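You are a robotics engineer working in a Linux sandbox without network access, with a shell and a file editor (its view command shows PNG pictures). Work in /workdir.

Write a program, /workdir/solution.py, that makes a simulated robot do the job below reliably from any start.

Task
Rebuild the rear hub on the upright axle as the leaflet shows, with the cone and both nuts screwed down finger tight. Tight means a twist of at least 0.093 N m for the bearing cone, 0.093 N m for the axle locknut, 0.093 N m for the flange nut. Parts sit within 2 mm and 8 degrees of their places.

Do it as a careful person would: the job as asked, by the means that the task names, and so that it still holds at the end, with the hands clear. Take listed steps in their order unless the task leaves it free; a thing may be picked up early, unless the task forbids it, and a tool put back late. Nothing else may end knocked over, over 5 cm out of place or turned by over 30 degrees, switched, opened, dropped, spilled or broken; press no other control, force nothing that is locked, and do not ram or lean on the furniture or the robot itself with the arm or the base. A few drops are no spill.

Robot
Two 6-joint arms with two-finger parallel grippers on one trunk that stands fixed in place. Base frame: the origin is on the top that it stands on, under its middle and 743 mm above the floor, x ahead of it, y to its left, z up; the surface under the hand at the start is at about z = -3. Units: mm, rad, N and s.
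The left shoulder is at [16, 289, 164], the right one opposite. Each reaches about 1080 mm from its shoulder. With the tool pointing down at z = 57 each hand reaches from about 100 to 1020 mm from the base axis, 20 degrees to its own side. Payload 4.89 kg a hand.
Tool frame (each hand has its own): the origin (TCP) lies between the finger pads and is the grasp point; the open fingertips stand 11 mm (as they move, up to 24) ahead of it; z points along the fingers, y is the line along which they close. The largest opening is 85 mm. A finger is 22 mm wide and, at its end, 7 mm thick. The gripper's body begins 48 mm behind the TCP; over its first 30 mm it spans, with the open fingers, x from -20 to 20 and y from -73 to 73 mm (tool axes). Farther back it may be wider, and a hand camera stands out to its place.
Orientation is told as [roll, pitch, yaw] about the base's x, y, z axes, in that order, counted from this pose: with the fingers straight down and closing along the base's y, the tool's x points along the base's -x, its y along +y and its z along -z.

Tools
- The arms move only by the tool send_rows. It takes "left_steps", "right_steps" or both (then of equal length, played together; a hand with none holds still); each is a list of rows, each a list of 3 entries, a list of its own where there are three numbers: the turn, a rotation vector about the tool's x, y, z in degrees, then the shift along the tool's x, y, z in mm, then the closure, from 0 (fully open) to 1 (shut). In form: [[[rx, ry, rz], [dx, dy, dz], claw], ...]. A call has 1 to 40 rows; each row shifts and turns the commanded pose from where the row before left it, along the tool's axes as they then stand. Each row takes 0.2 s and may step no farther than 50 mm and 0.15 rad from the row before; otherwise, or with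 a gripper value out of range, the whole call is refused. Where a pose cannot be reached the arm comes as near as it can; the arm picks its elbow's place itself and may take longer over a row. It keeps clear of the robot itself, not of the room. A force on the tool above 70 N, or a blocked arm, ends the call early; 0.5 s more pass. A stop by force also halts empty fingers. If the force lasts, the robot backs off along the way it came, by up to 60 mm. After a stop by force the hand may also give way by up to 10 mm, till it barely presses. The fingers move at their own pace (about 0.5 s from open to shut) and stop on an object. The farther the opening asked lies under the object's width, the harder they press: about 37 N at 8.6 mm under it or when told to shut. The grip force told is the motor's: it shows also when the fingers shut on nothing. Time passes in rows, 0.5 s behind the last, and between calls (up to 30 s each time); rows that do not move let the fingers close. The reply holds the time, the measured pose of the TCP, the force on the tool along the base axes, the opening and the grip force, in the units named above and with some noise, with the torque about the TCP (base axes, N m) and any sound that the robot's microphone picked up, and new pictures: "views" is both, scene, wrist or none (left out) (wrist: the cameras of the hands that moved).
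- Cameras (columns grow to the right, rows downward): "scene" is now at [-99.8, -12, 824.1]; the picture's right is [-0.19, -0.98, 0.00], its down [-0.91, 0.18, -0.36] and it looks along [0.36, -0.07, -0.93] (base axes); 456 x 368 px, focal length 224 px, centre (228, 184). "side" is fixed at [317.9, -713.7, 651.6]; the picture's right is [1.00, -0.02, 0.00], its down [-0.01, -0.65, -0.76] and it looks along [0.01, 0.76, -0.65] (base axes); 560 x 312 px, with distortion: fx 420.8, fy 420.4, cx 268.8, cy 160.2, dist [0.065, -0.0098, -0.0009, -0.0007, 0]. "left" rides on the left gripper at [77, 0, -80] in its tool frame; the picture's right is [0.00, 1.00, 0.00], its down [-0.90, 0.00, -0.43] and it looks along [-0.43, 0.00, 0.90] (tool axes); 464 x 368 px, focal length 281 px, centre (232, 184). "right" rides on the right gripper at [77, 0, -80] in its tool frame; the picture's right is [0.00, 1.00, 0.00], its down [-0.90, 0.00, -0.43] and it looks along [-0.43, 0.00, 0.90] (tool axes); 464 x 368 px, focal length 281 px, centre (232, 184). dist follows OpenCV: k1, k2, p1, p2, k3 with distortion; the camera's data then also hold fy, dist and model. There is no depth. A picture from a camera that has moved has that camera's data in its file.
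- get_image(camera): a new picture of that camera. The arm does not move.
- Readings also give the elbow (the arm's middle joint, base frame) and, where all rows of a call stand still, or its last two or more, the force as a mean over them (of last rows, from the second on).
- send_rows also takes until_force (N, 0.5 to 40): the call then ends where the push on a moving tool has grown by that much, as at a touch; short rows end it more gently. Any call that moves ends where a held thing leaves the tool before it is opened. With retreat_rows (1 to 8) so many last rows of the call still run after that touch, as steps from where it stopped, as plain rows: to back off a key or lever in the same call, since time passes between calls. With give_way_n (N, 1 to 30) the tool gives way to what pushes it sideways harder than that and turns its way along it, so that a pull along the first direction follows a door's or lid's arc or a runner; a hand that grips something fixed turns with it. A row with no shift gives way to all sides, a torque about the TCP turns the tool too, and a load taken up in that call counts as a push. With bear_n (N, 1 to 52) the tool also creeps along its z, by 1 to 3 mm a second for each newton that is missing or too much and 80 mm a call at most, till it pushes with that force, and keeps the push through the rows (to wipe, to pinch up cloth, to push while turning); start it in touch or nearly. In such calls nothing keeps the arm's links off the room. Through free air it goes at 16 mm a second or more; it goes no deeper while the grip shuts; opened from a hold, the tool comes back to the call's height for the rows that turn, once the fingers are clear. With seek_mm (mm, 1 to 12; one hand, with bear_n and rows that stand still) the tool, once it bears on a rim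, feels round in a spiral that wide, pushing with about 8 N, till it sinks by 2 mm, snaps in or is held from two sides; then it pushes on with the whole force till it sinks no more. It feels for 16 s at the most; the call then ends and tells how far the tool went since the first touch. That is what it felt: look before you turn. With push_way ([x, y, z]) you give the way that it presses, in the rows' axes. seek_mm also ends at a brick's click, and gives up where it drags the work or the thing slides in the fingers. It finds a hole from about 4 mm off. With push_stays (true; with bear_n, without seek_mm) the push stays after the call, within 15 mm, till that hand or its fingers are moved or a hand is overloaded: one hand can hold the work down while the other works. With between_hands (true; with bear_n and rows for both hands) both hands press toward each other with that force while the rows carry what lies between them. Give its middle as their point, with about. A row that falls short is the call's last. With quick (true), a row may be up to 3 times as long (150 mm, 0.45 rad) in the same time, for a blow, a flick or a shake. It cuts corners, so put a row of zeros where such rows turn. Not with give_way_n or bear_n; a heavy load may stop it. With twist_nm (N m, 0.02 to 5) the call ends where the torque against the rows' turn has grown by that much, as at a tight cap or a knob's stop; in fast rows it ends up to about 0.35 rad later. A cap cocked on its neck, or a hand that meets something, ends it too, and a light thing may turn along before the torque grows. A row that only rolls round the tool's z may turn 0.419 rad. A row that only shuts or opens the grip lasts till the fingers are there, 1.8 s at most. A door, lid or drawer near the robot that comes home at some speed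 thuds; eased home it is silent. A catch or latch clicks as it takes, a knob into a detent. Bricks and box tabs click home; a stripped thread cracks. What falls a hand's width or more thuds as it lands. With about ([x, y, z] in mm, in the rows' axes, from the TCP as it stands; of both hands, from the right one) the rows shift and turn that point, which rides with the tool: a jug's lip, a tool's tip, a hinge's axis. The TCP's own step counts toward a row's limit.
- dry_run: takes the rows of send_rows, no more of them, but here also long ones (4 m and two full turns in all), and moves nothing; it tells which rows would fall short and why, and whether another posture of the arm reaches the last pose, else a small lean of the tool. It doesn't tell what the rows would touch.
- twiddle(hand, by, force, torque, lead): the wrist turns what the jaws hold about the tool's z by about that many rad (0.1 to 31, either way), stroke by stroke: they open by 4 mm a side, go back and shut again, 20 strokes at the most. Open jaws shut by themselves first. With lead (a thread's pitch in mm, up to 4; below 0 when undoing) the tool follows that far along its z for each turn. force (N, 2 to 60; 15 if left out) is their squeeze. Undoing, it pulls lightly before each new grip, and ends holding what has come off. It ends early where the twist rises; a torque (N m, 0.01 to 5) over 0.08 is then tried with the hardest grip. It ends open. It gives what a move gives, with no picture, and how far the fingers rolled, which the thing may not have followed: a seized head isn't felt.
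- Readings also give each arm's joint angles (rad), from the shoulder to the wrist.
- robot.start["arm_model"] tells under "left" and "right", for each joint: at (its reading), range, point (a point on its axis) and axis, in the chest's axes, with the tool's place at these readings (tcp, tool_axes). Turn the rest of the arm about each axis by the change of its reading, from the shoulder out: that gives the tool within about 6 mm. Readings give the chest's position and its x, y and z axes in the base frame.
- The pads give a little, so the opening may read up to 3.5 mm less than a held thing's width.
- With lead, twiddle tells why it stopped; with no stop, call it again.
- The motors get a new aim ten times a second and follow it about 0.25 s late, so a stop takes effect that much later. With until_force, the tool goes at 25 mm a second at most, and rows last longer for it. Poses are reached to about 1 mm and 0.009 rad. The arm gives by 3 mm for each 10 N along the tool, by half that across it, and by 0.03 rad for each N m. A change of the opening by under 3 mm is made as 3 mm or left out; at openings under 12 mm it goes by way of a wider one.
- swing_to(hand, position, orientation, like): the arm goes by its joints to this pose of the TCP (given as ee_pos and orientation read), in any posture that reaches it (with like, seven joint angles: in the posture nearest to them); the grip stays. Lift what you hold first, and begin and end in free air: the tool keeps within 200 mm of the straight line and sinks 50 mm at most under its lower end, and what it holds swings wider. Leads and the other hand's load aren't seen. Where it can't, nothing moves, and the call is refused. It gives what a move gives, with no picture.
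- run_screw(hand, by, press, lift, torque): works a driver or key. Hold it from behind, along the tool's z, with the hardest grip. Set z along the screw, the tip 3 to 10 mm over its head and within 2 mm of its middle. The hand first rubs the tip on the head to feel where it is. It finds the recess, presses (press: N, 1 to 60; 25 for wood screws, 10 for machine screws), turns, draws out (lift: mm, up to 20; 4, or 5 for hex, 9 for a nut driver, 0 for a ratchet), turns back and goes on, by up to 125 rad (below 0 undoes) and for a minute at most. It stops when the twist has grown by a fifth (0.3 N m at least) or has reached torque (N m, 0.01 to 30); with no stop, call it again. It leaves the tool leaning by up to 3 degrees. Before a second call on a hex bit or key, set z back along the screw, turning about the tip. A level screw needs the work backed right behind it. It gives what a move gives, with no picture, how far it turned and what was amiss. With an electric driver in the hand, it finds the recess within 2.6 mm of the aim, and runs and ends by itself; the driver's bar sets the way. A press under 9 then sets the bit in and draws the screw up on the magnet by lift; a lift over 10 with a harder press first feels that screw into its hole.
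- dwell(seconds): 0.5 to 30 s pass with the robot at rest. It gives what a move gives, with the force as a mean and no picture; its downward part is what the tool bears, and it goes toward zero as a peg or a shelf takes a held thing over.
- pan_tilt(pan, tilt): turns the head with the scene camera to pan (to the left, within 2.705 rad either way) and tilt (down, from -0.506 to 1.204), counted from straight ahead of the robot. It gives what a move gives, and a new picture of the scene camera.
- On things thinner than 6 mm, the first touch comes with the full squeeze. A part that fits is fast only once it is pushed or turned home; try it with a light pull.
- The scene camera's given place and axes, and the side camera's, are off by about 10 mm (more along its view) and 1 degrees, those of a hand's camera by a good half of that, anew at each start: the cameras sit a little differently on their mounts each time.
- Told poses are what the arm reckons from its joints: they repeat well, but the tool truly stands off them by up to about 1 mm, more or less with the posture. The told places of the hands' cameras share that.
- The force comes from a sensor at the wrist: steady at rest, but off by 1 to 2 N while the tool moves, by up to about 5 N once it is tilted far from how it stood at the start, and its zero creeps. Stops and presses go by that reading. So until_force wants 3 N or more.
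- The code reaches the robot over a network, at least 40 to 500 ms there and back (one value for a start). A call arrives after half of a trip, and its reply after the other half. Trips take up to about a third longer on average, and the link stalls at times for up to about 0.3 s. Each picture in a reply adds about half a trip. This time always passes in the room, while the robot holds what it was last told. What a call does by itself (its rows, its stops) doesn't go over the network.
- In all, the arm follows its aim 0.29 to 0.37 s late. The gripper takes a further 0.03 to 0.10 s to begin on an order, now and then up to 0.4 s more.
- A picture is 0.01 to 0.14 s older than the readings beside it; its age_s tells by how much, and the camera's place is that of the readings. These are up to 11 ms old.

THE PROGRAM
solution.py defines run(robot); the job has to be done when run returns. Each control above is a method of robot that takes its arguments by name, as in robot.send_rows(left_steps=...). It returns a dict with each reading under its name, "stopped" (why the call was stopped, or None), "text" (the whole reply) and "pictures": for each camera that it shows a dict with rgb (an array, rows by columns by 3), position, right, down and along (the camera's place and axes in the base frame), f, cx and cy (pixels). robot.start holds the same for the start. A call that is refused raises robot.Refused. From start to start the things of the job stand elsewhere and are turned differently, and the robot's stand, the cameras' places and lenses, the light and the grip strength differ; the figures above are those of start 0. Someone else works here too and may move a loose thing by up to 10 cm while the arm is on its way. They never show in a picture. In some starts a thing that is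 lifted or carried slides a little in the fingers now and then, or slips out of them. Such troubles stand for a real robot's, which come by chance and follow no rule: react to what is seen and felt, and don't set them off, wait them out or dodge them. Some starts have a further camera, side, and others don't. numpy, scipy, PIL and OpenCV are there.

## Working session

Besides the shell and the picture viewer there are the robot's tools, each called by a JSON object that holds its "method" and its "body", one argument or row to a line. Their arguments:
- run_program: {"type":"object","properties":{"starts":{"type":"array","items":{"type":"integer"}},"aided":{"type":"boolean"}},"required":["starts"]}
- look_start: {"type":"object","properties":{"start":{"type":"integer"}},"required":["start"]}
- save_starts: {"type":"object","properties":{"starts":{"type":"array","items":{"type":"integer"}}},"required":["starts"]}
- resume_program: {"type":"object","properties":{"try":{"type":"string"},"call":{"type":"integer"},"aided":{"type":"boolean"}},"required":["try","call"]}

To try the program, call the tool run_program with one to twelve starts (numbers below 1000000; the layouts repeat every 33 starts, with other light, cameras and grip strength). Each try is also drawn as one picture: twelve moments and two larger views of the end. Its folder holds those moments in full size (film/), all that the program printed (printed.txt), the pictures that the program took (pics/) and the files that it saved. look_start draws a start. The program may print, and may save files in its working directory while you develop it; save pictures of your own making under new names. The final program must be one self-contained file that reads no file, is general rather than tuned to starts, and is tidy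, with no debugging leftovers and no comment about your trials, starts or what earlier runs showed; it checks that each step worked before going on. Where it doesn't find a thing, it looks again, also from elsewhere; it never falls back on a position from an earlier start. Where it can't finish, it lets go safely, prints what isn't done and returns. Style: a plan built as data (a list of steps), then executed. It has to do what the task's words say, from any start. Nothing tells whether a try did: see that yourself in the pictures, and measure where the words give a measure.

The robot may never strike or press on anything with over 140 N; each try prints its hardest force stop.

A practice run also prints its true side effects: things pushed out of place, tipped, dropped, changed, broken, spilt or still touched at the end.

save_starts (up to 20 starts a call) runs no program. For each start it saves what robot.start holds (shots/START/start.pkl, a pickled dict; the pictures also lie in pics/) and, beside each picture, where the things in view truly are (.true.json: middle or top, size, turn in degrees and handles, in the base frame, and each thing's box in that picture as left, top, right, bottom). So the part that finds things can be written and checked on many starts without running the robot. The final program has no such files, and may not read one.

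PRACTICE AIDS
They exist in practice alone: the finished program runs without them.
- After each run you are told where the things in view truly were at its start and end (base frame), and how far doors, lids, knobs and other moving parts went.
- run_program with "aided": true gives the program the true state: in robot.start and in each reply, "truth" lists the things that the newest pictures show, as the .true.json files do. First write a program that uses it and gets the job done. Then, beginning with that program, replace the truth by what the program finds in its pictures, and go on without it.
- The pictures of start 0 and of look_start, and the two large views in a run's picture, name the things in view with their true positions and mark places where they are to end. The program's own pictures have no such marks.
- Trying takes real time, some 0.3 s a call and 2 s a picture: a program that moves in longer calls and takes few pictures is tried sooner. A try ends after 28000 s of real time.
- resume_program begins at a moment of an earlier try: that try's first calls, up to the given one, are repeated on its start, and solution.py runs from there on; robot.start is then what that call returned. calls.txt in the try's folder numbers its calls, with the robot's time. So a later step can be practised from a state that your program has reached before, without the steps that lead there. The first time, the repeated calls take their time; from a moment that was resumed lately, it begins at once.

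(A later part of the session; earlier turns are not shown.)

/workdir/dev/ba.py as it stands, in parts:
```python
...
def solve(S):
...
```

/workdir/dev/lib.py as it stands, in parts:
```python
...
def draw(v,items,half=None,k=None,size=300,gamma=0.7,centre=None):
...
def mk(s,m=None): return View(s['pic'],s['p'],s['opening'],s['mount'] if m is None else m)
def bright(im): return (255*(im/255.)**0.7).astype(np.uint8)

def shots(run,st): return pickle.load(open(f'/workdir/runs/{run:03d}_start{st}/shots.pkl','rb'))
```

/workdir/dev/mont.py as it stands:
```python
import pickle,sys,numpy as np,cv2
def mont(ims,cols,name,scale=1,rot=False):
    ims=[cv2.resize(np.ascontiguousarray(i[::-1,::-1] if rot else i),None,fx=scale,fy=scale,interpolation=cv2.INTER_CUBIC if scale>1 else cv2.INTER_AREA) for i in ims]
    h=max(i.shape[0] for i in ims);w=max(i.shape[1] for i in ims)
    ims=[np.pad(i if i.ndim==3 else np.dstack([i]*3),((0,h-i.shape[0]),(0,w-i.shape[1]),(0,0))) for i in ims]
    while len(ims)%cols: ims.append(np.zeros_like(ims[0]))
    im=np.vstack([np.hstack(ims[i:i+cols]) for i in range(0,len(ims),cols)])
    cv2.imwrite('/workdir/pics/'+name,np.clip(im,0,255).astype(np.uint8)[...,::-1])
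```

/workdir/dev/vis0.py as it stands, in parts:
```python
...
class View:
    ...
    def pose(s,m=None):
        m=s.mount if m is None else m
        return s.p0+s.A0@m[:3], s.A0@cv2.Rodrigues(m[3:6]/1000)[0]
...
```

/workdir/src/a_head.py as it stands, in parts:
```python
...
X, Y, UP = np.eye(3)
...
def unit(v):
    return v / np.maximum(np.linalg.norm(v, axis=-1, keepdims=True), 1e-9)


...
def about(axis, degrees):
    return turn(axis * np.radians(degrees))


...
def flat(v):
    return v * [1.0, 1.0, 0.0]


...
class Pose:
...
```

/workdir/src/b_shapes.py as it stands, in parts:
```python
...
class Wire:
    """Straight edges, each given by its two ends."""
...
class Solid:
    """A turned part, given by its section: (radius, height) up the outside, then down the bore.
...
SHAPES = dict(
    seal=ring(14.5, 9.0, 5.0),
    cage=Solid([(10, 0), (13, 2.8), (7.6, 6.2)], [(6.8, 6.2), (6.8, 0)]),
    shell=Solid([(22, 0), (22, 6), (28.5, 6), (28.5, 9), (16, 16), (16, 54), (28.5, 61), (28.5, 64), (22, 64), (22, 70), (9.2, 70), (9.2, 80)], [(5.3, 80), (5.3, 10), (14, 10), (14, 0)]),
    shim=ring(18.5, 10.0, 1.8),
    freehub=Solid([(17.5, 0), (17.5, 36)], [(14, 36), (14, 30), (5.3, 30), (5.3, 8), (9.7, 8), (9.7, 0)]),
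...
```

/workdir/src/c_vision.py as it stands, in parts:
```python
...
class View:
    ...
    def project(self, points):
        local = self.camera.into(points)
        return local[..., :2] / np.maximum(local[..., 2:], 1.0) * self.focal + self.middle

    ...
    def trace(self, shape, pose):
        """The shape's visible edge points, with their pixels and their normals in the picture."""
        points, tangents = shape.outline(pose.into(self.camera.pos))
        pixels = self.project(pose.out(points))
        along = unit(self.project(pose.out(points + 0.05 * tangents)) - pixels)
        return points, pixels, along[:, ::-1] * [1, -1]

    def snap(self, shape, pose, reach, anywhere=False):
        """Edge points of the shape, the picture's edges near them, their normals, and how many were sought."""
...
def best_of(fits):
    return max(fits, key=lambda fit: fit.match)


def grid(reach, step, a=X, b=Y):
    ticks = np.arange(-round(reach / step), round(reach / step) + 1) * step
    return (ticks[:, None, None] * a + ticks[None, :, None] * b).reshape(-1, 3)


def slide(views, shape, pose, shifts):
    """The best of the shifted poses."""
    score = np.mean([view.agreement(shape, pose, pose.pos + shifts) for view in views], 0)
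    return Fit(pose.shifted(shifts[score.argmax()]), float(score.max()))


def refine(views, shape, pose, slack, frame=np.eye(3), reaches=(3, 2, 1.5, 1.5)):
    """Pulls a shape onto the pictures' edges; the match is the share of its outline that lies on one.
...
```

{"method": "run_program", "body": {
  "starts": [0,7,8,9,11,13,15,16,22,26,27,28],
  "aided": true
}}

```text
start 0: the program ran to its end; ended at 163 s after 47 calls; force stops 0; side effects: none; picture: runs/023_start0/film.png
truly, at the start (base frame, mm): hub shell middle [311.0, 278.0, 46.0], turned -88.0 degrees; freehub body middle [160.0, 234.0, 20.0], turned -156.0 degrees; wide shim middle [216.0, 284.0, 15.0], turned -88.0 degrees; ball cage middle [219.0, 212.0, 17.0], turned -88.0 degrees; dust seal middle [222.0, 146.0, 17.0], turned -88.0 degrees; ball cage middle [326.0, -140.0, 17.0], turned -93.0 degrees; dust seal middle [319.0, -276.0, 17.0], turned -93.0 degrees; axle spacer middle [266.0, -137.0, 18.0], turned -93.0 degrees; thin washer middle [263.0, -205.0, 15.0], turned -93.0 degrees; thin washer middle [259.0, -272.0, 15.0], turned -93.0 degrees; serrated washer middle [203.0, -201.0, 15.0], turned -93.0 degrees; bearing cone middle [153.0, -285.0, 6.0], turned 117.0 degrees; axle locknut middle [206.0, -134.0, 17.0], turned -93.0 degrees; flange nut middle [199.0, -269.0, 20.0], turned -93.0 degrees; hub leaflet middle [549.0, 45.0, 130.0], turned -94.0 degrees; club jersey middle [408.0, -478.0, 33.0], its own corners (two of the hem, then the upper outer ends) [[327.0, -477.0, -1.0], [402.0, -455.0, -1.0], [428.0, -576.0, -2.0], [344.0, -408.0, 0.0]], the middle of its top edge [502.0, -527.0, -1.0], 17% lying open
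truly, at the end (base frame, mm): hub shell middle [311.0, 278.0, 46.0], turned -88.0 degrees; freehub body middle [160.0, 234.0, 20.0], turned -156.0 degrees; wide shim middle [216.0, 284.0, 15.0], turned -88.0 degrees; ball cage middle [219.0, 212.0, 17.0], turned -88.0 degrees; dust seal middle [222.0, 146.0, 17.0], turned -88.0 degrees; ball cage middle [326.0, -140.0, 17.0], turned -93.0 degrees; dust seal middle [319.0, -276.0, 17.0], turned -93.0 degrees; axle spacer middle [266.0, -137.0, 18.0], turned -93.0 degrees; thin washer middle [263.0, -205.0, 15.0], turned -93.0 degrees; thin washer middle [259.0, -272.0, 15.0], turned -93.0 degrees; serrated washer middle [203.0, -201.0, 15.0], turned -93.0 degrees; bearing cone middle [153.0, -285.0, 6.0], turned 117.0 degrees; axle locknut middle [206.0, -134.0, 17.0], turned -93.0 degrees; flange nut middle [199.0, -269.0, 20.0], turned -93.0 degrees; nut board middle [263.0, -205.0, 7.0], turned -93.0 degrees; axle stand middle [273.0, 6.0, 98.0], turned -88.0 degrees

start 7: the program ran to its end; ended at 163 s after 47 calls; force stops 0; side effects: none; picture: runs/023_start7/film.png
truly, at the start (base frame, mm): hub shell middle [390.0, 308.0, 47.0], turned 40.0 degrees; freehub body middle [415.0, 132.0, 25.0], turned -175.0 degrees; wide shim middle [309.0, 306.0, 16.0], turned -97.0 degrees; ball cage middle [300.0, 234.0, 19.0], turned -97.0 degrees; dust seal middle [292.0, 169.0, 18.0], turned -97.0 degrees; ball cage middle [354.0, -118.0, 19.0], turned -98.0 degrees; dust seal middle [334.0, -253.0, 18.0], turned -98.0 degrees; axle spacer middle [295.0, -110.0, 19.0], turned -98.0 degrees; thin washer middle [285.0, -177.0, 16.0], turned -98.0 degrees; thin washer middle [275.0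, -244.0, 16.0], turned -98.0 degrees; serrated washer middle [226.0, -169.0, 17.0], turned -103.0 degrees; bearing cone middle [224.0, -167.0, 27.0], turned -149.0 degrees; axle locknut middle [235.0, -101.0, 18.0], turned -98.0 degrees; flange nut middle [216.0, -236.0, 21.0], turned -98.0 degrees; hub leaflet middle [558.0, -9.0, 131.0], turned -102.0 degrees; club jersey middle [371.0, -478.0, 34.0], its own corners (two of the hem, then the upper outer ends) [[291.0, -464.0, 0.0], [369.0, -455.0, 0.0], [375.0, -578.0, -1.0], [320.0, -398.0, 1.0]], the middle of its top edge [456.0, -542.0, 0.0], 17% lying open
truly, at the end (base frame, mm): hub shell middle [390.0, 308.0, 47.0], turned 40.0 degrees; freehub body middle [415.0, 132.0, 25.0], turned -175.0 degrees; wide shim middle [309.0, 306.0, 16.0], turned -97.0 degrees; ball cage middle [300.0, 234.0, 19.0], turned -97.0 degrees; dust seal middle [292.0, 169.0, 18.0], turned -97.0 degrees; ball cage middle [354.0, -118.0, 19.0], turned -98.0 degrees; dust seal middle [334.0, -253.0, 18.0], turned -98.0 degrees; axle spacer middle [295.0, -110.0, 19.0], turned -98.0 degrees; thin washer middle [285.0, -177.0, 16.0], turned -98.0 degrees; thin washer middle [275.0, -244.0, 16.0], turned -98.0 degrees; serrated washer middle [226.0, -169.0, 17.0], turned -103.0 degrees; bearing cone middle [224.0, -167.0, 27.0], turned -149.0 degrees; axle locknut middle [235.0, -101.0, 18.0], turned -98.0 degrees; flange nut middle [216.0, -236.0, 21.0], turned -98.0 degrees; nut board middle [285.0, -177.0, 8.0], turned -98.0 degrees; axle stand middle [319.0, 22.0, 99.0], turned -97.0 degrees

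start 8: the program ran to its end; ended at 163 s after 48 calls; force stops 0; side effects: none; picture: runs/023_start8/film.png
truly, at the start (base frame, mm): hub shell middle [341.0, 241.0, 45.0], turned -23.0 degrees; freehub body middle [129.0, 104.0, 14.0], turned 30.0 degrees; wide shim middle [260.0, 262.0, 14.0], turned -96.0 degrees; ball cage middle [253.0, 191.0, 16.0], turned -96.0 degrees; dust seal middle [246.0, 125.0, 16.0], turned -96.0 degrees; ball cage middle [303.0, -145.0, 16.0], turned -86.0 degrees; dust seal middle [312.0, -281.0, 16.0], turned -86.0 degrees; axle spacer middle [243.0, -149.0, 17.0], turned -86.0 degrees; thin washer middle [248.0, -217.0, 14.0], turned -86.0 degrees; thin washer middle [252.0, -285.0, 14.0], turned -86.0 degrees; serrated washer middle [188.0, -221.0, 14.0], turned -86.0 degrees; bearing cone middle [298.0, 90.0, 14.0], turned -65.0 degrees; axle locknut middle [183.0, -153.0, 16.0], turned -86.0 degrees; flange nut middle [193.0, -289.0, 19.0], turned -86.0 degrees; hub leaflet middle [515.0, -63.0, 129.0], turned -92.0 degrees; club jersey middle [343.0, -517.0, 32.0], its own corners (two of the hem, then the upper outer ends) [[264.0, -505.0, -2.0], [341.0, -494.0, -2.0], [350.0, -617.0, -3.0], [290.0, -439.0, -1.0]], the middle of its top edge [430.0, -578.0, -2.0], 17% lying open
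truly, at the end (base frame, mm): hub shell middle [341.0, 241.0, 45.0], turned -23.0 degrees; freehub body middle [129.0, 104.0, 14.0], turned 30.0 degrees; wide shim middle [260.0, 262.0, 14.0], turned -96.0 degrees; ball cage middle [253.0, 191.0, 16.0], turned -96.0 degrees; dust seal middle [246.0, 125.0, 16.0], turned -96.0 degrees; ball cage middle [303.0, -145.0, 16.0], turned -86.0 degrees; dust seal middle [312.0, -281.0, 16.0], turned -86.0 degrees; axle spacer middle [243.0, -149.0, 17.0], turned -86.0 degrees; thin washer middle [248.0, -217.0, 14.0], turned -86.0 degrees; thin washer middle [252.0, -285.0, 14.0], turned -86.0 degrees; serrated washer middle [188.0, -221.0, 14.0], turned -86.0 degrees; bearing cone middle [298.0, 90.0, 14.0], turned -65.0 degrees; axle locknut middle [183.0, -153.0, 16.0], turned -86.0 degrees; flange nut middle [193.0, -289.0, 19.0], turned -86.0 degrees; shell board middle [303.0, 188.0, 6.0], turned -96.0 degrees; axle stand middle [277.0, -19.0, 97.0], turned -95.0 degrees

start 9: the program crashed; ended at 76 s after 22 calls; force stops 0; side effects: none; picture: runs/023_start9/film.png
truly, at the start (base frame, mm): hub shell middle [420.0, 279.0, 42.0], turned -95.0 degrees; freehub body middle [525.0, 261.0, 11.0], turned -176.0 degrees; wide shim middle [326.0, 297.0, 11.0], turned -95.0 degrees; ball cage middle [320.0, 226.0, 14.0], turned -95.0 degrees; dust seal middle [314.0, 160.0, 13.0], turned -95.0 degrees; ball cage middle [374.0, -107.0, 14.0], turned -90.0 degrees; dust seal middle [373.0, -243.0, 13.0], turned -90.0 degrees; axle spacer middle [314.0, -107.0, 14.0], turned -90.0 degrees; thin washer middle [314.0, -175.0, 11.0], turned -90.0 degrees; thin washer middle [313.0, -243.0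, 11.0], turned -90.0 degrees; serrated washer middle [254.0, -175.0, 12.0], turned -90.0 degrees; bearing cone middle [214.0, -118.0, 2.0], turned -76.0 degrees; axle locknut middle [254.0, -107.0, 13.0], turned -90.0 degrees; flange nut middle [253.0, -243.0, 16.0], turned -90.0 degrees; hub leaflet middle [598.0, -46.0, 126.0], turned -95.0 degrees; shell board middle [370.0, 223.0, 3.0], turned -95.0 degrees
truly, at the end (base frame, mm): hub shell middle [420.0, 279.0, 42.0], turned -95.0 degrees; freehub body middle [525.0, 261.0, 11.0], turned -176.0 degrees; wide shim middle [326.0, 297.0, 11.0], turned -95.0 degrees; ball cage middle [320.0, 226.0, 14.0], turned -95.0 degrees; dust seal middle [314.0, 160.0, 13.0], turned -95.0 degrees; ball cage middle [374.0, -107.0, 14.0], turned -90.0 degrees; dust seal middle [373.0, -243.0, 13.0], turned -90.0 degrees; axle spacer middle [314.0, -107.0, 14.0], turned -90.0 degrees; thin washer middle [314.0, -175.0, 11.0], turned -90.0 degrees; thin washer middle [313.0, -243.0, 11.0], turned -90.0 degrees; serrated washer middle [254.0, -175.0, 12.0], turned -90.0 degrees; bearing cone middle [214.0, -118.0, 2.0], turned -76.0 degrees; axle locknut middle [254.0, -107.0, 13.0], turned -90.0 degrees; flange nut middle [253.0, -243.0, 16.0], turned -90.0 degrees; shell board middle [370.0, 223.0, 3.0], turned -95.0 degrees; hub leaflet middle [598.0, -46.0, 126.0], turned -95.0 degrees
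Traceback (most recent call last):
  File "solution.py", line 936, in run
    TAG[0]='survey'; job.use(name); h=job.hand
                     ~~~~~~~^^^^^^
  File "solution.py", line 677, in use
    self.hands[OTHER[name]].park()
    ~~~~~~~~~~~~~~~~~~~~~~~~~~~~^^
  File "solution.py", line 563, in park
    self.move(self.lifted(350), self.overhead(285, 245, 660), self.overhead(100, 185, 690))
    ~~~~~~~~~^^^^^^^^^^^^^^^^^^^^^^^^^^^^^^^^^^^^^^^^^^^^^^^^^^^^^^^^^^^^^^^^^^^^^^^^^^^^^^
  File "solution.py", line 524, in move
    raise Trouble(f"the {self.name} hand did not get to its place: {stopped}")
<run_path>.Trouble: the right hand did not get to its place: fell short

start 11: the program ran to its end; ended at 182 s after 51 calls; force stops 0; side effects: none; picture: runs/023_start11/film.png
truly, at the start (base frame, mm): hub shell middle [344.0, 217.0, 43.0], turned -90.0 degrees; freehub body middle [402.0, 106.0, 17.0], turned 102.0 degrees; wide shim middle [249.0, 228.0, 12.0], turned -90.0 degrees; ball cage middle [248.0, 156.0, 14.0], turned -90.0 degrees; dust seal middle [248.0, 90.0, 13.0], turned -90.0 degrees; ball cage middle [354.0, -189.0, 14.0], turned -90.0 degrees; dust seal middle [353.0, -325.0, 13.0], turned -90.0 degrees; axle spacer middle [294.0, -189.0, 15.0], turned -90.0 degrees; thin washer middle [293.0, -257.0, 11.0], turned -90.0 degrees; thin washer middle [293.0, -325.0, 11.0], turned -90.0 degrees; serrated washer middle [233.0, -256.0, 12.0], turned -90.0 degrees; bearing cone middle [176.0, -313.0, 2.0], turned -115.0 degrees; axle locknut middle [234.0, -188.0, 14.0], turned -90.0 degrees; flange nut middle [233.0, -324.0, 16.0], turned -90.0 degrees; hub leaflet middle [571.0, -26.0, 126.0], turned -97.0 degrees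; club jersey middle [400.0, -538.0, 29.0], its own corners (two of the hem, then the upper outer ends) [[319.0, -533.0, -5.0], [395.0, -515.0, -5.0], [415.0, -636.0, -5.0], [340.0, -464.0, -4.0]], the middle of its top edge [491.0, -591.0, -5.0], 17% lying open
truly, at the end (base frame, mm): hub shell middle [344.0, 217.0, 43.0], turned -90.0 degrees; freehub body middle [402.0, 106.0, 17.0], turned 102.0 degrees; wide shim middle [249.0, 228.0, 12.0], turned -90.0 degrees; ball cage middle [248.0, 156.0, 14.0], turned -90.0 degrees; dust seal middle [248.0, 90.0, 13.0], turned -90.0 degrees; ball cage middle [354.0, -189.0, 14.0], turned -90.0 degrees; dust seal middle [353.0, -325.0, 13.0], turned -90.0 degrees; axle spacer middle [294.0, -189.0, 15.0], turned -90.0 degrees; thin washer middle [293.0, -257.0, 11.0], turned -90.0 degrees; thin washer middle [293.0, -325.0, 11.0], turned -90.0 degrees; serrated washer middle [233.0, -256.0, 12.0], turned -90.0 degrees; bearing cone middle [176.0, -313.0, 2.0], turned -115.0 degrees; axle locknut middle [234.0, -188.0, 14.0], turned -90.0 degrees; flange nut middle [233.0, -324.0, 16.0], turned -90.0 degrees; nut board middle [293.0, -257.0, 4.0], turned -90.0 degrees; axle stand middle [290.0, -47.0, 94.0], turned -90.0 degrees

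start 13: the program ran to its end; ended at 138 s after 41 calls; force stops 0; side effects: none; picture: runs/023_start13/film.png
truly, at the start (base frame, mm): hub shell middle [300.0, 345.0, 40.0], turned -122.0 degrees; freehub body middle [287.0, 229.0, 18.0], turned -48.0 degrees; wide shim middle [232.0, 377.0, 9.0], turned -100.0 degrees; ball cage middle [220.0, 306.0, 11.0], turned -100.0 degrees; dust seal middle [209.0, 241.0, 11.0], turned -100.0 degrees; ball cage middle [292.0, -38.0, 11.0], turned -83.0 degrees; dust seal middle [309.0, -173.0, 11.0], turned -83.0 degrees; axle spacer middle [232.0, -46.0, 12.0], turned -83.0 degrees; thin washer middle [241.0, -113.0, 9.0], turned -83.0 degrees; thin washer middle [250.0, -180.0, 9.0], turned -83.0 degrees; serrated washer middle [181.0, -121.0, 9.0], turned -83.0 degrees; bearing cone middle [99.0, -33.0, 0.0], turned 172.0 degrees; axle locknut middle [173.0, -53.0, 11.0], turned -83.0 degrees; flange nut middle [190.0, -188.0, 14.0], turned -83.0 degrees; hub leaflet middle [503.0, 47.0, 124.0], turned -93.0 degrees; nut board middle [241.0, -113.0, 1.0], turned -83.0 degrees
truly, at the end (base frame, mm): hub shell middle [300.0, 345.0, 40.0], turned -122.0 degrees; freehub body middle [287.0, 229.0, 18.0], turned -48.0 degrees; wide shim middle [232.0, 377.0, 9.0], turned -100.0 degrees; ball cage middle [220.0, 306.0, 11.0], turned -100.0 degrees; dust seal middle [209.0, 241.0, 11.0], turned -100.0 degrees; ball cage middle [292.0, -38.0, 11.0], turned -83.0 degrees; dust seal middle [309.0, -173.0, 11.0], turned -83.0 degrees; axle spacer middle [232.0, -46.0, 12.0], turned -83.0 degrees; thin washer middle [241.0, -113.0, 9.0], turned -83.0 degrees; thin washer middle [250.0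, -180.0, 9.0], turned -83.0 degrees; serrated washer middle [181.0, -121.0, 9.0], turned -83.0 degrees; bearing cone middle [99.0, -33.0, 0.0], turned 172.0 degrees; axle locknut middle [173.0, -53.0, 11.0], turned -83.0 degrees; flange nut middle [190.0, -188.0, 14.0], turned -83.0 degrees; axle stand middle [256.0, 93.0, 92.0], turned -92.0 degrees; shell board middle [269.0, 300.0, 1.0], turned -100.0 degrees
trouble the left hand cannot get there

start 15: the program ran to its end; ended at 168 s after 47 calls; force stops 0; side effects: none; picture: runs/023_start15/film.png
truly, at the start (base frame, mm): hub shell middle [386.0, 279.0, 48.0], turned -91.0 degrees; freehub body middle [194.0, 263.0, 17.0], turned 61.0 degrees; wide shim middle [291.0, 291.0, 17.0], turned -91.0 degrees; ball cage middle [290.0, 219.0, 19.0], turned -91.0 degrees; dust seal middle [288.0, 153.0, 19.0], turned -91.0 degrees; ball cage middle [366.0, -136.0, 19.0], turned -91.0 degrees; dust seal middle [364.0, -272.0, 19.0], turned -91.0 degrees; axle spacer middle [306.0, -136.0, 20.0], turned -91.0 degrees; thin washer middle [305.0, -204.0, 17.0], turned -91.0 degrees; thin washer middle [304.0, -272.0, 17.0], turned -91.0 degrees; serrated washer middle [245.0, -203.0, 17.0], turned -91.0 degrees; bearing cone middle [224.0, -169.0, 17.0], turned 82.0 degrees; axle locknut middle [246.0, -135.0, 19.0], turned -91.0 degrees; flange nut middle [244.0, -271.0, 22.0], turned -91.0 degrees; hub leaflet middle [591.0, 30.0, 132.0], turned -80.0 degrees; shell board middle [340.0, 220.0, 9.0], turned -91.0 degrees
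truly, at the end (base frame, mm): hub shell middle [386.0, 279.0, 48.0], turned -91.0 degrees; freehub body middle [194.0, 263.0, 17.0], turned 61.0 degrees; wide shim middle [291.0, 291.0, 17.0], turned -91.0 degrees; ball cage middle [290.0, 219.0, 19.0], turned -91.0 degrees; dust seal middle [288.0, 153.0, 19.0], turned -91.0 degrees; ball cage middle [366.0, -136.0, 19.0], turned -91.0 degrees; dust seal middle [364.0, -272.0, 19.0], turned -91.0 degrees; axle spacer middle [306.0, -136.0, 20.0], turned -91.0 degrees; thin washer middle [305.0, -204.0, 17.0], turned -91.0 degrees; thin washer middle [304.0, -272.0, 17.0], turned -91.0 degrees; serrated washer middle [245.0, -203.0, 17.0], turned -91.0 degrees; bearing cone middle [224.0, -169.0, 17.0], turned 82.0 degrees; axle locknut middle [246.0, -135.0, 19.0], turned -91.0 degrees; flange nut middle [244.0, -271.0, 22.0], turned -91.0 degrees; nut board middle [305.0, -204.0, 9.0], turned -91.0 degrees; axle stand middle [330.0, 10.0, 100.0], turned -91.0 degrees

start 16: the program ran to its end; ended at 155 s after 47 calls; force stops 0; side effects: none; picture: runs/023_start16/film.png
truly, at the start (base frame, mm): hub shell middle [327.0, 290.0, 44.0], turned -91.0 degrees; freehub body middle [361.0, 115.0, 18.0], turned 84.0 degrees; wide shim middle [232.0, 301.0, 13.0], turned -91.0 degrees; ball cage middle [231.0, 229.0, 16.0], turned -91.0 degrees; dust seal middle [230.0, 163.0, 15.0], turned -91.0 degrees; ball cage middle [344.0, -116.0, 16.0], turned -81.0 degrees; dust seal middle [366.0, -251.0, 15.0], turned -81.0 degrees; axle spacer middle [285.0, -126.0, 16.0], turned -81.0 degrees; thin washer middle [296.0, -193.0, 13.0], turned -81.0 degrees; thin washer middle [307.0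, -260.0, 13.0], turned -81.0 degrees; serrated washer middle [237.0, -203.0, 14.0], turned -81.0 degrees; bearing cone middle [443.0, -265.0, 4.0], turned 56.0 degrees; axle locknut middle [226.0, -136.0, 15.0], turned -81.0 degrees; flange nut middle [248.0, -270.0, 18.0], turned -81.0 degrees; hub leaflet middle [535.0, 21.0, 128.0], turned -95.0 degrees; club jersey middle [412.0, -477.0, 31.0], its own corners (two of the hem, then the upper outer ends) [[331.0, -475.0, -3.0], [406.0, -454.0, -3.0], [431.0, -574.0, -4.0], [349.0, -406.0, -2.0]], the middle of its top edge [506.0, -526.0, -3.0], 17% lying open
truly, at the end (base frame, mm): hub shell middle [327.0, 290.0, 44.0], turned -91.0 degrees; freehub body middle [361.0, 115.0, 18.0], turned 84.0 degrees; wide shim middle [232.0, 301.0, 13.0], turned -91.0 degrees; ball cage middle [231.0, 229.0, 16.0], turned -91.0 degrees; dust seal middle [230.0, 163.0, 15.0], turned -91.0 degrees; ball cage middle [344.0, -116.0, 16.0], turned -81.0 degrees; dust seal middle [366.0, -251.0, 15.0], turned -81.0 degrees; axle spacer middle [285.0, -126.0, 16.0], turned -81.0 degrees; thin washer middle [296.0, -193.0, 13.0], turned -81.0 degrees; thin washer middle [307.0, -260.0, 13.0], turned -81.0 degrees; serrated washer middle [237.0, -203.0, 14.0], turned -81.0 degrees; bearing cone middle [443.0, -265.0, 4.0], turned 56.0 degrees; axle locknut middle [226.0, -136.0, 15.0], turned -81.0 degrees; flange nut middle [248.0, -270.0, 18.0], turned -81.0 degrees; nut board middle [296.0, -193.0, 5.0], turned -81.0 degrees; club jersey middle [412.0, -477.0, 31.0], its own corners (two of the hem, then the upper outer ends) [[331.0, -475.0, -3.0], [406.0, -454.0, -3.0], [431.0, -574.0, -4.0], [349.0, -406.0, -2.0]], the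 middle of its top edge [506.0, -526.0, -3.0], 17% lying open

start 22: the program ran to its end; ended at 153 s after 47 calls; force stops 0; side effects: none; picture: runs/023_start22/film.png
truly, at the start (base frame, mm): hub shell middle [317.0, 270.0, 41.0], turned 62.0 degrees; freehub body middle [408.0, 276.0, 15.0], turned 150.0 degrees; wide shim middle [252.0, 285.0, 10.0], turned -97.0 degrees; ball cage middle [243.0, 213.0, 12.0], turned -97.0 degrees; dust seal middle [234.0, 148.0, 11.0], turned -97.0 degrees; ball cage middle [330.0, -161.0, 12.0], turned -100.0 degrees; dust seal middle [306.0, -295.0, 11.0], turned -100.0 degrees; axle spacer middle [270.0, -150.0, 13.0], turned -100.0 degrees; thin washer middle [259.0, -217.0, 10.0], turned -100.0 degrees; thin washer middle [247.0, -284.0, 10.0], turned -100.0 degrees; serrated washer middle [200.0, -207.0, 10.0], turned -100.0 degrees; bearing cone middle [147.0, -213.0, 0.0], turned -177.0 degrees; axle locknut middle [211.0, -140.0, 12.0], turned -100.0 degrees; flange nut middle [188.0, -274.0, 14.0], turned -100.0 degrees; hub leaflet middle [545.0, -25.0, 124.0], turned -87.0 degrees; club jersey middle [372.0, -501.0, 27.0], its own corners (two of the hem, then the upper outer ends) [[291.0, -494.0, -7.0], [368.0, -478.0, -7.0], [384.0, -600.0, -7.0], [314.0, -426.0, -5.0]], the middle of its top edge [462.0, -557.0, -7.0], 17% lying open
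truly, at the end (base frame, mm): hub shell middle [317.0, 270.0, 41.0], turned 62.0 degrees; freehub body middle [408.0, 276.0, 15.0], turned 150.0 degrees; wide shim middle [252.0, 285.0, 10.0], turned -97.0 degrees; ball cage middle [243.0, 213.0, 12.0], turned -97.0 degrees; dust seal middle [234.0, 148.0, 11.0], turned -97.0 degrees; ball cage middle [330.0, -161.0, 12.0], turned -100.0 degrees; dust seal middle [306.0, -295.0, 11.0], turned -100.0 degrees; axle spacer middle [270.0, -150.0, 13.0], turned -100.0 degrees; thin washer middle [259.0, -217.0, 10.0], turned -100.0 degrees; thin washer middle [247.0, -284.0, 10.0], turned -100.0 degrees; serrated washer middle [200.0, -207.0, 10.0], turned -100.0 degrees; bearing cone middle [147.0, -213.0, 0.0], turned -177.0 degrees; axle locknut middle [211.0, -140.0, 12.0], turned -100.0 degrees; flange nut middle [188.0, -274.0, 14.0], turned -100.0 degrees; nut board middle [259.0, -217.0, 2.0], turned -100.0 degrees; axle stand middle [276.0, -7.0, 92.0], turned -92.0 degrees

start 26: the program ran to its end; ended at 163 s after 48 calls; force stops 0; side effects: none; picture: runs/023_start26/film.png
truly, at the start (base frame, mm): hub shell middle [336.0, 159.0, 42.0], turned -94.0 degrees; freehub body middle [138.0, 26.0, 11.0], turned -100.0 degrees; wide shim middle [242.0, 176.0, 11.0], turned -94.0 degrees; ball cage middle [237.0, 104.0, 14.0], turned -94.0 degrees; dust seal middle [233.0, 38.0, 13.0], turned -94.0 degrees; ball cage middle [327.0, -247.0, 14.0], turned -95.0 degrees; dust seal middle [315.0, -383.0, 13.0], turned -95.0 degrees; axle spacer middle [268.0, -242.0, 14.0], turned -95.0 degrees; thin washer middle [262.0, -309.0, 11.0], turned -95.0 degrees; thin washer middle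 [255.0, -377.0, 11.0], turned -95.0 degrees; serrated washer middle [202.0, -304.0, 12.0], turned -95.0 degrees; bearing cone middle [354.0, -21.0, 2.0], turned 170.0 degrees; axle locknut middle [208.0, -236.0, 13.0], turned -95.0 degrees; flange nut middle [196.0, -372.0, 16.0], turned -95.0 degrees; club jersey middle [347.0, -603.0, 29.0], its own corners (two of the hem, then the upper outer ends) [[267.0, -593.0, -5.0], [344.0, -580.0, -5.0], [357.0, -703.0, -6.0], [292.0, -526.0, -4.0]], the middle of its top edge [436.0, -662.0, -5.0], 17% lying open; hub leaflet middle [503.0, -140.0, 126.0], turned -89.0 degrees
truly, at the end (base frame, mm): hub shell middle [336.0, 159.0, 42.0], turned -94.0 degrees; freehub body middle [138.0, 26.0, 11.0], turned -100.0 degrees; wide shim middle [242.0, 176.0, 11.0], turned -94.0 degrees; ball cage middle [237.0, 104.0, 14.0], turned -94.0 degrees; dust seal middle [233.0, 38.0, 13.0], turned -94.0 degrees; ball cage middle [327.0, -247.0, 14.0], turned -95.0 degrees; dust seal middle [315.0, -383.0, 13.0], turned -95.0 degrees; axle spacer middle [268.0, -242.0, 14.0], turned -95.0 degrees; thin washer middle [262.0, -309.0, 11.0], turned -95.0 degrees; thin washer middle [255.0, -377.0, 11.0], turned -95.0 degrees; serrated washer middle [202.0, -304.0, 12.0], turned -95.0 degrees; bearing cone middle [354.0, -21.0, 2.0], turned 170.0 degrees; axle locknut middle [208.0, -236.0, 13.0], turned -95.0 degrees; flange nut middle [196.0, -372.0, 16.0], turned -95.0 degrees; axle stand middle [268.0, -107.0, 94.0], turned -94.0 degrees; shell board middle [287.0, 102.0, 3.0], turned -94.0 degrees

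start 27: the program ran to its end; ended at 151 s after 41 calls; force stops 0; side effects: none; picture: runs/023_start27/film.png
truly, at the start (base frame, mm): hub shell middle [383.0, 208.0, 41.0], turned 69.0 degrees; freehub body middle [116.0, 88.0, 10.0], turned 51.0 degrees; wide shim middle [286.0, 225.0, 10.0], turned -103.0 degrees; ball cage middle [271.0, 155.0, 12.0], turned -103.0 degrees; dust seal middle [256.0, 91.0, 11.0], turned -103.0 degrees; ball cage middle [299.0, -206.0, 12.0], turned -108.0 degrees; dust seal middle [257.0, -336.0, 11.0], turned -108.0 degrees; axle spacer middle [242.0, -188.0, 13.0], turned -108.0 degrees; thin washer middle [221.0, -253.0, 10.0], turned -108.0 degrees; thin washer middle [200.0, -318.0, 10.0], turned -108.0 degrees; serrated washer middle [164.0, -234.0, 10.0], turned -108.0 degrees; bearing cone middle [320.0, -312.0, 1.0], turned 59.0 degrees; axle locknut middle [185.0, -170.0, 12.0], turned -108.0 degrees; flange nut middle [143.0, -299.0, 14.0], turned -108.0 degrees; hub leaflet middle [483.0, -63.0, 124.0], turned -102.0 degrees; shell board middle [320.0, 146.0, 2.0], turned -103.0 degrees
truly, at the end (base frame, mm): hub shell middle [383.0, 208.0, 41.0], turned 69.0 degrees; freehub body middle [116.0, 88.0, 10.0], turned 51.0 degrees; wide shim middle [286.0, 225.0, 10.0], turned -103.0 degrees; ball cage middle [271.0, 155.0, 12.0], turned -103.0 degrees; dust seal middle [256.0, 91.0, 11.0], turned -103.0 degrees; ball cage middle [299.0, -206.0, 12.0], turned -108.0 degrees; dust seal middle [257.0, -336.0, 11.0], turned -108.0 degrees; axle spacer middle [242.0, -188.0, 13.0], turned -108.0 degrees; thin washer middle [221.0, -253.0, 10.0], turned -108.0 degrees; thin washer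 middle [200.0, -318.0, 10.0], turned -108.0 degrees; serrated washer middle [164.0, -234.0, 10.0], turned -108.0 degrees; bearing cone middle [320.0, -312.0, 1.0], turned 59.0 degrees; axle locknut middle [185.0, -170.0, 12.0], turned -108.0 degrees; flange nut middle [143.0, -299.0, 14.0], turned -108.0 degrees; nut board middle [221.0, -253.0, 2.0], turned -108.0 degrees; club jersey middle [272.0, -561.0, 27.0], its own corners (two of the hem, then the upper outer ends) [[195.0, -539.0, -7.0], [273.0, -537.0, -7.0], [267.0, -660.0, -7.0], [229.0, -476.0, -5.0]], the middle of its top edge [350.0, -632.0, -7.0], 17% lying open
trouble the right hand cannot get there

start 28: the program ran to its end; ended at 166 s after 47 calls; force stops 0; side effects: none; picture: runs/023_start28/film.png
truly, at the start (base frame, mm): hub shell middle [365.0, 212.0, 47.0], turned -102.0 degrees; freehub body middle [138.0, -82.0, 16.0], turned 58.0 degrees; wide shim middle [274.0, 241.0, 16.0], turned -102.0 degrees; ball cage middle [260.0, 171.0, 18.0], turned -102.0 degrees; dust seal middle [246.0, 106.0, 17.0], turned -102.0 degrees; ball cage middle [280.0, -190.0, 18.0], turned -96.0 degrees; dust seal middle [267.0, -326.0, 17.0], turned -96.0 degrees; axle spacer middle [220.0, -185.0, 19.0], turned -96.0 degrees; thin washer middle [214.0, -252.0, 15.0], turned -96.0 degrees; thin washer middle [207.0, -320.0, 15.0], turned -96.0 degrees; serrated washer middle [154.0, -247.0, 16.0], turned -96.0 degrees; bearing cone middle [132.0, -238.0, 15.0], turned 139.0 degrees; axle locknut middle [160.0, -179.0, 18.0], turned -96.0 degrees; flange nut middle [147.0, -314.0, 20.0], turned -96.0 degrees; hub leaflet middle [486.0, -50.0, 130.0], turned -100.0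 degrees; club jersey middle [274.0, -545.0, 33.0], its own corners (two of the hem, then the upper outer ends) [[196.0, -524.0, -1.0], [274.0, -522.0, -1.0], [270.0, -645.0, -1.0], [230.0, -461.0, 1.0]], the middle of its top edge [354.0, -615.0, -1.0], 17% lying open
truly, at the end (base frame, mm): hub shell middle [365.0, 212.0, 47.0], turned -102.0 degrees; freehub body middle [138.0, -82.0, 16.0], turned 58.0 degrees; wide shim middle [274.0, 241.0, 16.0], turned -102.0 degrees; ball cage middle [260.0, 171.0, 18.0], turned -102.0 degrees; dust seal middle [246.0, 106.0, 17.0], turned -102.0 degrees; ball cage middle [280.0, -190.0, 18.0], turned -96.0 degrees; dust seal middle [267.0, -326.0, 17.0], turned -96.0 degrees; axle spacer middle [220.0, -185.0, 19.0], turned -96.0 degrees; thin washer middle [214.0, -252.0, 15.0], turned -96.0 degrees; thin washer middle [207.0, -320.0, 15.0], turned -96.0 degrees; serrated washer middle [154.0, -247.0, 16.0], turned -96.0 degrees; bearing cone middle [132.0, -238.0, 15.0], turned 139.0 degrees; axle locknut middle [160.0, -179.0, 18.0], turned -96.0 degrees; flange nut middle [147.0, -314.0, 20.0], turned -96.0 degrees; nut board middle [214.0, -252.0, 8.0], turned -96.0 degrees; axle stand middle [262.0, -42.0, 98.0], turned -102.0 degrees
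```

```bash
cd /workdir; tail -3 runs/023_start9/log.txt | cut -c1-330; grep -h none runs/023_start{13,27}/log.txt; grep -hE "^(mount|axle|no scan)" runs/023_*/log.txt | awk '{if ($1=="mount") printf "m%s ", $NF; else if ($1=="axle") printf "a%s ", $(NF-1); else print}'; cat > dev/v1.py <<'E'
from lib import *
ST=[0,7,8,9,11,13,15,16,22,26,27,28]
for name,out in (('bearing cone','cones.png'),('freehub body','fhs.png')):
    ims=[]
    for st in ST:
        for s in shots(23,st):
            if s['tag']==name:
                v=mk(s); t=[t for t in s['truth'] if t['name']==name][0]
                c=v.project(np.array(t['centre'])); h=45 if 'cone' in name else 75
                ims.append(bright(cv2.resize(cv2.getRectSubPix(v.rgb,(2*h,2*h),tuple(c)),(140,140),interpolation=cv2.INTER_CUBIC).clip(0,255))[::-1,::-1])
    mont(ims,9,out)
E
cd dev && python3 v1.py
```

```text
chose 100.0 0.5 0.6 0.6
   # 21 r 73.3 [525.  261.   78.9] F [ 0.2 -0.3  0.2] Tz -0.01 o 85.3 0.0
   # 22 r 75.8 [524.  259.8 325.2] F [-0.2 -0.1  0. ] Tz -0.01 o 85.3 0.0 right hand out of reach, approached as far as the arm can: row 9 (row 9: joint 3 at its end (1 is at the shoulder); short by 19.0 mm and 0.0 rad)
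none [inf inf inf inf inf inf inf inf inf inf]
none [inf inf inf inf inf inf inf inf inf inf]
m0.86 a0.69 m0.99 a0.65 m0.85 a0.64 m0.98 a0.65 m0.92 a0.69 m0.99 a0.69 m0.89 a0.7 m0.97 a0.69 m0.87 a0.65 m0.99 a0.67 m0.87 a0.7 m0.99 a0.68 m0.89 a0.66 m0.97 a0.66 m0.87 a0.69 m0.99 a0.66 m0.88 a0.68 m0.96 a0.66 m0.85 a0.68 m0.99 a0.68 m0.87 a0.7 m0.99 a0.66 m0.9 a0.7 
```

View /workdir/pics/cones.png

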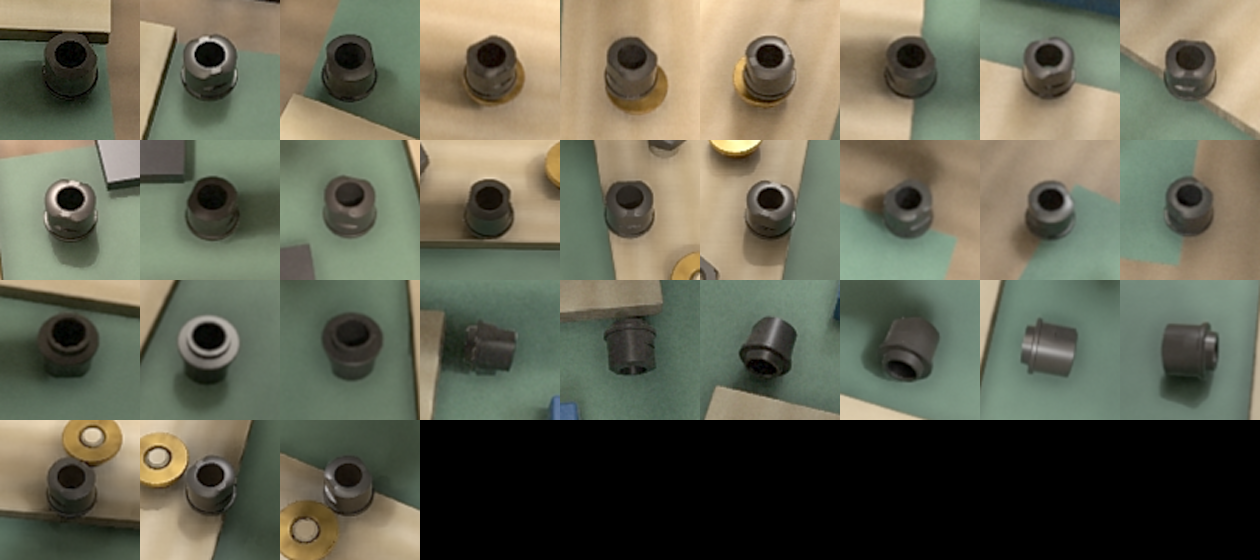

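View /workdir/pics/fhs.png

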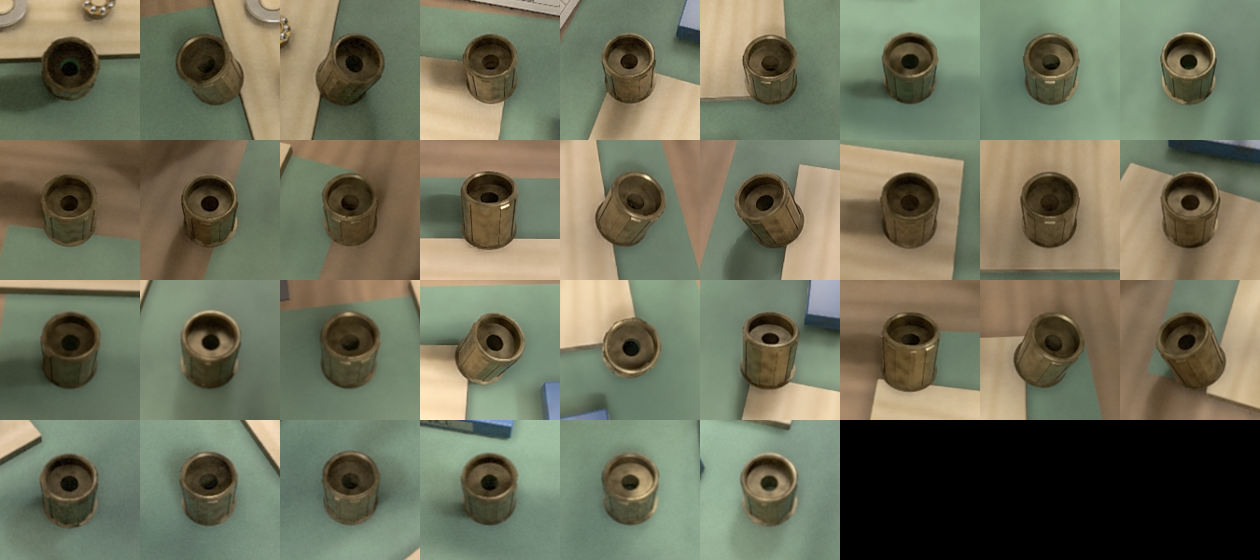

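```bash
cd /workdir/dev && cat >> lib.py <<'E'

ST=[0,7,8,9,11,13,15,16,22,26,27,28]
def group(run,st,name):
    S=[s for s in shots(run,st) if s['tag']==name]
    if not S: return None,None
    return [mk(s) for s in S[-3:]],[t for t in S[-1]['truth'] if t['name']==name][0]
E
cat > v2.py <<'E'
from lib import *
ims=[]
def add(v,sh,po):
    a=draw(v,[(sh,po)],size=310); c=v.project(po.out(sh.centre)); half=int(np.abs(v.trace(sh,po)[1]-c).max()*1.3+4)
    b=draw(v,[(Wire([[(0,0,900),(0,1,900)]],2),po)],half=half,size=310,centre=po.out(sh.centre)); ims.extend([b,a])
for st,name,key,k in ((27,'bearing cone','cone',1),(22,'bearing cone','cone',1),(11,'freehub body','freehub',0),(8,'freehub body','freehub',2),(8,'hub shell','shell',0),(11,'hub shell','shell',2)):
    V,t=group(23,st,name); sh=SHAPES[key]; c=np.array(t['centre'])
    fits=[]
    for yaw in range(0,360,15) if t['tilt']%180 else [0]:
        R=about(UP,yaw)@about(Y,t['tilt']); fits.append(slide(V,sh,Pose(c-R@sh.centre,R),grid(2,.5)))
    f=refine(V,sh,best_of(fits).pose,[2,2,0.3,0,0,5]); print(name,f.match,f.pose.out(sh.centre)-c)
    add(V[k],sh,f.pose)
mont(ims,4,'a.png')
E
python3 v2.py
```

```text
bearing cone 0.4979617120347431 [-0.56  0.46  0.09]
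bearing cone 0.4507068612670281 [0.76 0.36 0.46]
freehub body 0.5065501439707655 [-0.7   0.48 -0.67]
freehub body 0.5669061632843201 [ 0.57 -0.09 -1.21]
hub shell 0.4840138131840008 [ 1.71 -0.63  0.81]
hub shell 0.4808243067827407 [-0.7  -0.27  0.63]
```

View /workdir/pics/a.png

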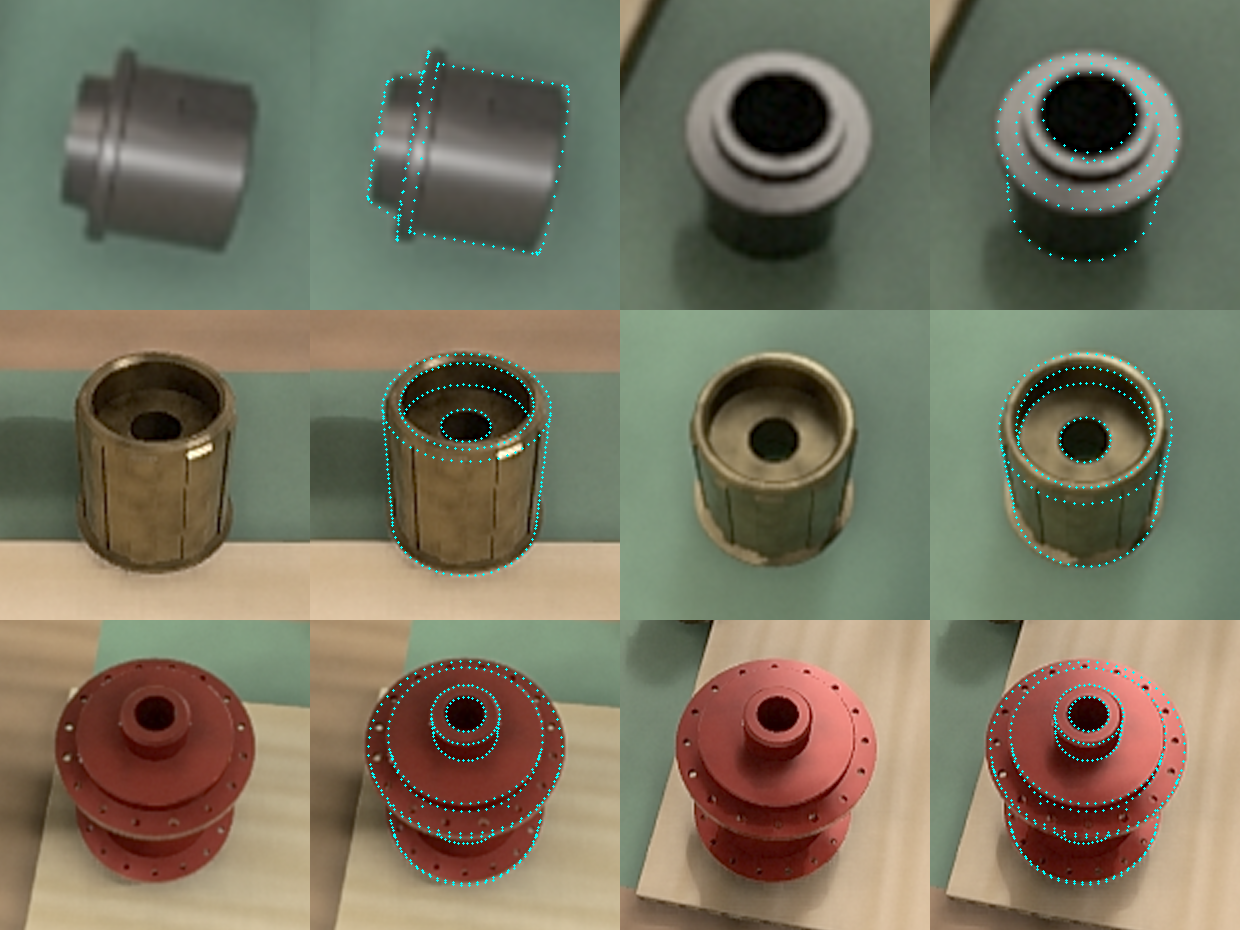

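```bash
cd /workdir/dev && cat > v3.py <<'E'
from lib import *
M=dict(
cone=('bearing cone',[6.4,4,9.5,5.3,8.4,17.6,4.9],lambda a,b,c,d,e,f,g:Solid([(a,0),(a,b),(c,b),(c,d),(e,d),(e,f)],[(g,f),(g,0)]),18),
freehub=('freehub body',[18,2,17.2,33,16.3,36,14,27,5.3],lambda a,b,c,d,e,f,g,h,i:Solid([(a,0),(a,b),(c,b),(c,d),(e,f)],[(g,f),(g,h),(i,h),(i,8),(9.7,8),(9.7,0)]),36),
shell=('hub shell',[28.5,7,9,62,64,21.5,70,9.2,80,5.3],lambda a,b,c,d,e,f,g,h,i,j:Solid([(f,0),(f,b),(a,b),(a,c),(16,16),(16,54),(a,d),(a,e),(f,e),(f,g),(h,g),(h,i)],[(j,i),(j,10),(14,10),(14,0)]),80))
for key,(name,p,make,H) in M.items():
    p=np.array(p,float); sh=make(*p); G=[]
    for st in ST:
        V,t=group(23,st,name)
        if V is None: continue
        c=np.array(t['centre']); fits=[]
        for yaw in range(0,360,15) if t['tilt']%180 else [0]:
            R=about(UP,yaw)@about(Y,t['tilt']); fits.append(slide(V,sh,Pose(c-R@sh.centre,R),grid(2,.5)))
        G.append([V,best_of(fits).pose,c,t['tilt']])
    for it in range(7):
        A=[];b=[];ms=[]
        D=np.array([(make(*(p+1e-3*w)).section-sh.section)/1e-3 for w in np.eye(len(p))])
        for g in G:
            f=refine(g[0],sh,g[1],[2,2,1,*([2,2] if g[3]%180 else [0,0]),5]); g[1]=f.pose; ms.append(f.match)
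            for v in g[0]:
                P,E,N,_=v.snap(sh,f.pose,2); r=np.hypot(P[:,0],P[:,1])
                d=np.abs(r[:,None]-sh.section[:,0])+np.abs(P[:,2:]-sh.section[:,1]); k=d.argmin(1); ok=d.min(1)<1e-6
                px=v.project(f.pose.out(P)); miss=((E-px)*N).sum(1)
                jr=((v.project(f.pose.out(P+.01*unit(flat(P))))-px)*N).sum(1)/.01; jh=((v.project(f.pose.out(P+.01*UP))-px)*N).sum(1)/.01
                A.append((D[:,k,0]*jr+D[:,k,1]*jh).T[ok]); b.append(miss[ok])
        A=np.vstack(A);b=np.concatenate(b);w=1/(1+(b/.7)**2)
        p+=1.5*np.linalg.solve(A.T*w@A+20*np.eye(len(p)),A.T*w@b); sh=make(*p)
    print(key,p,np.array(ms)); e=np.array([g[1].out(H/2*UP)-g[2] for g in G]); print(e.mean(0),e.std(0),e[:,2])
    # share of each rim that is found
    hit=np.zeros(len(sh.section));n=hit.copy()
    for g in G:
        for v in g[0]:
            for arr,(P,wt) in ((n,(v.trace(sh,g[1])[0],None)),(hit,(lambda P,E,N,_:(P,np.exp(-((E-v.project(g[1].out(P)))*N).sum(1)**2)))(*v.snap(sh,g[1],1.5)))):
                d=np.abs(np.hypot(P[:,0],P[:,1])[:,None]-sh.section[:,0])+np.abs(P[:,2:]-sh.section[:,1]); ok=d.min(1)<1e-6
                np.add.at(arr,d.argmin(1)[ok],1 if wt is None else wt[ok])
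    print(hit/np.maximum(n,1))
E
python3 v3.py
```

```text
cone [ 6.85  4.03  9.88  4.2   8.5  17.41  4.98] [0.67 0.69 0.71 0.69 0.73 0.63 0.57 0.42 0.43 0.69]
[0.09 0.16 0.72] [0.4  0.43 0.49] [1.23 0.76 0.48 0.59 0.27 0.44 0.98 0.33 0.27 1.89]
[0.39 0.56 0.75 0.74 0.47 0.53 0.91 0.43]
freehub [18.78  1.46 16.96 33.59 16.08 35.92 13.57 28.    5.52] [0.6  0.67 0.63 0.65 0.67 0.65 0.61 0.62 0.66 0.64 0.58]
[ 0.04  0.15 -0.22] [0.48 0.4  0.51] [-0.3   0.5   0.38 -1.1  -0.36 -0.68 -0.83  0.3  -0.46 -0.11  0.25]
[0.77 0.82 0.39 0.5  0.55 0.7  0.57 0.91 0.23 0.   0.29]
shell [29.21 13.19 13.19 64.23 64.26 22.45 69.6   9.48 79.37  5.53] [0.68 0.74 0.74 0.72 0.7  0.69 0.65 0.74 0.7  0.67 0.64 0.67]
[0.17 0.17 1.2 ] [0.57 0.54 0.48] [1.59 1.92 1.73 0.73 0.82 0.48 0.4  1.62 1.18 1.42 1.05 1.43]
[0.   0.   0.72 0.72 0.3  0.   0.9  0.9  0.53 0.63 0.47 0.63 0.89 0.   0.   0.  ]
```

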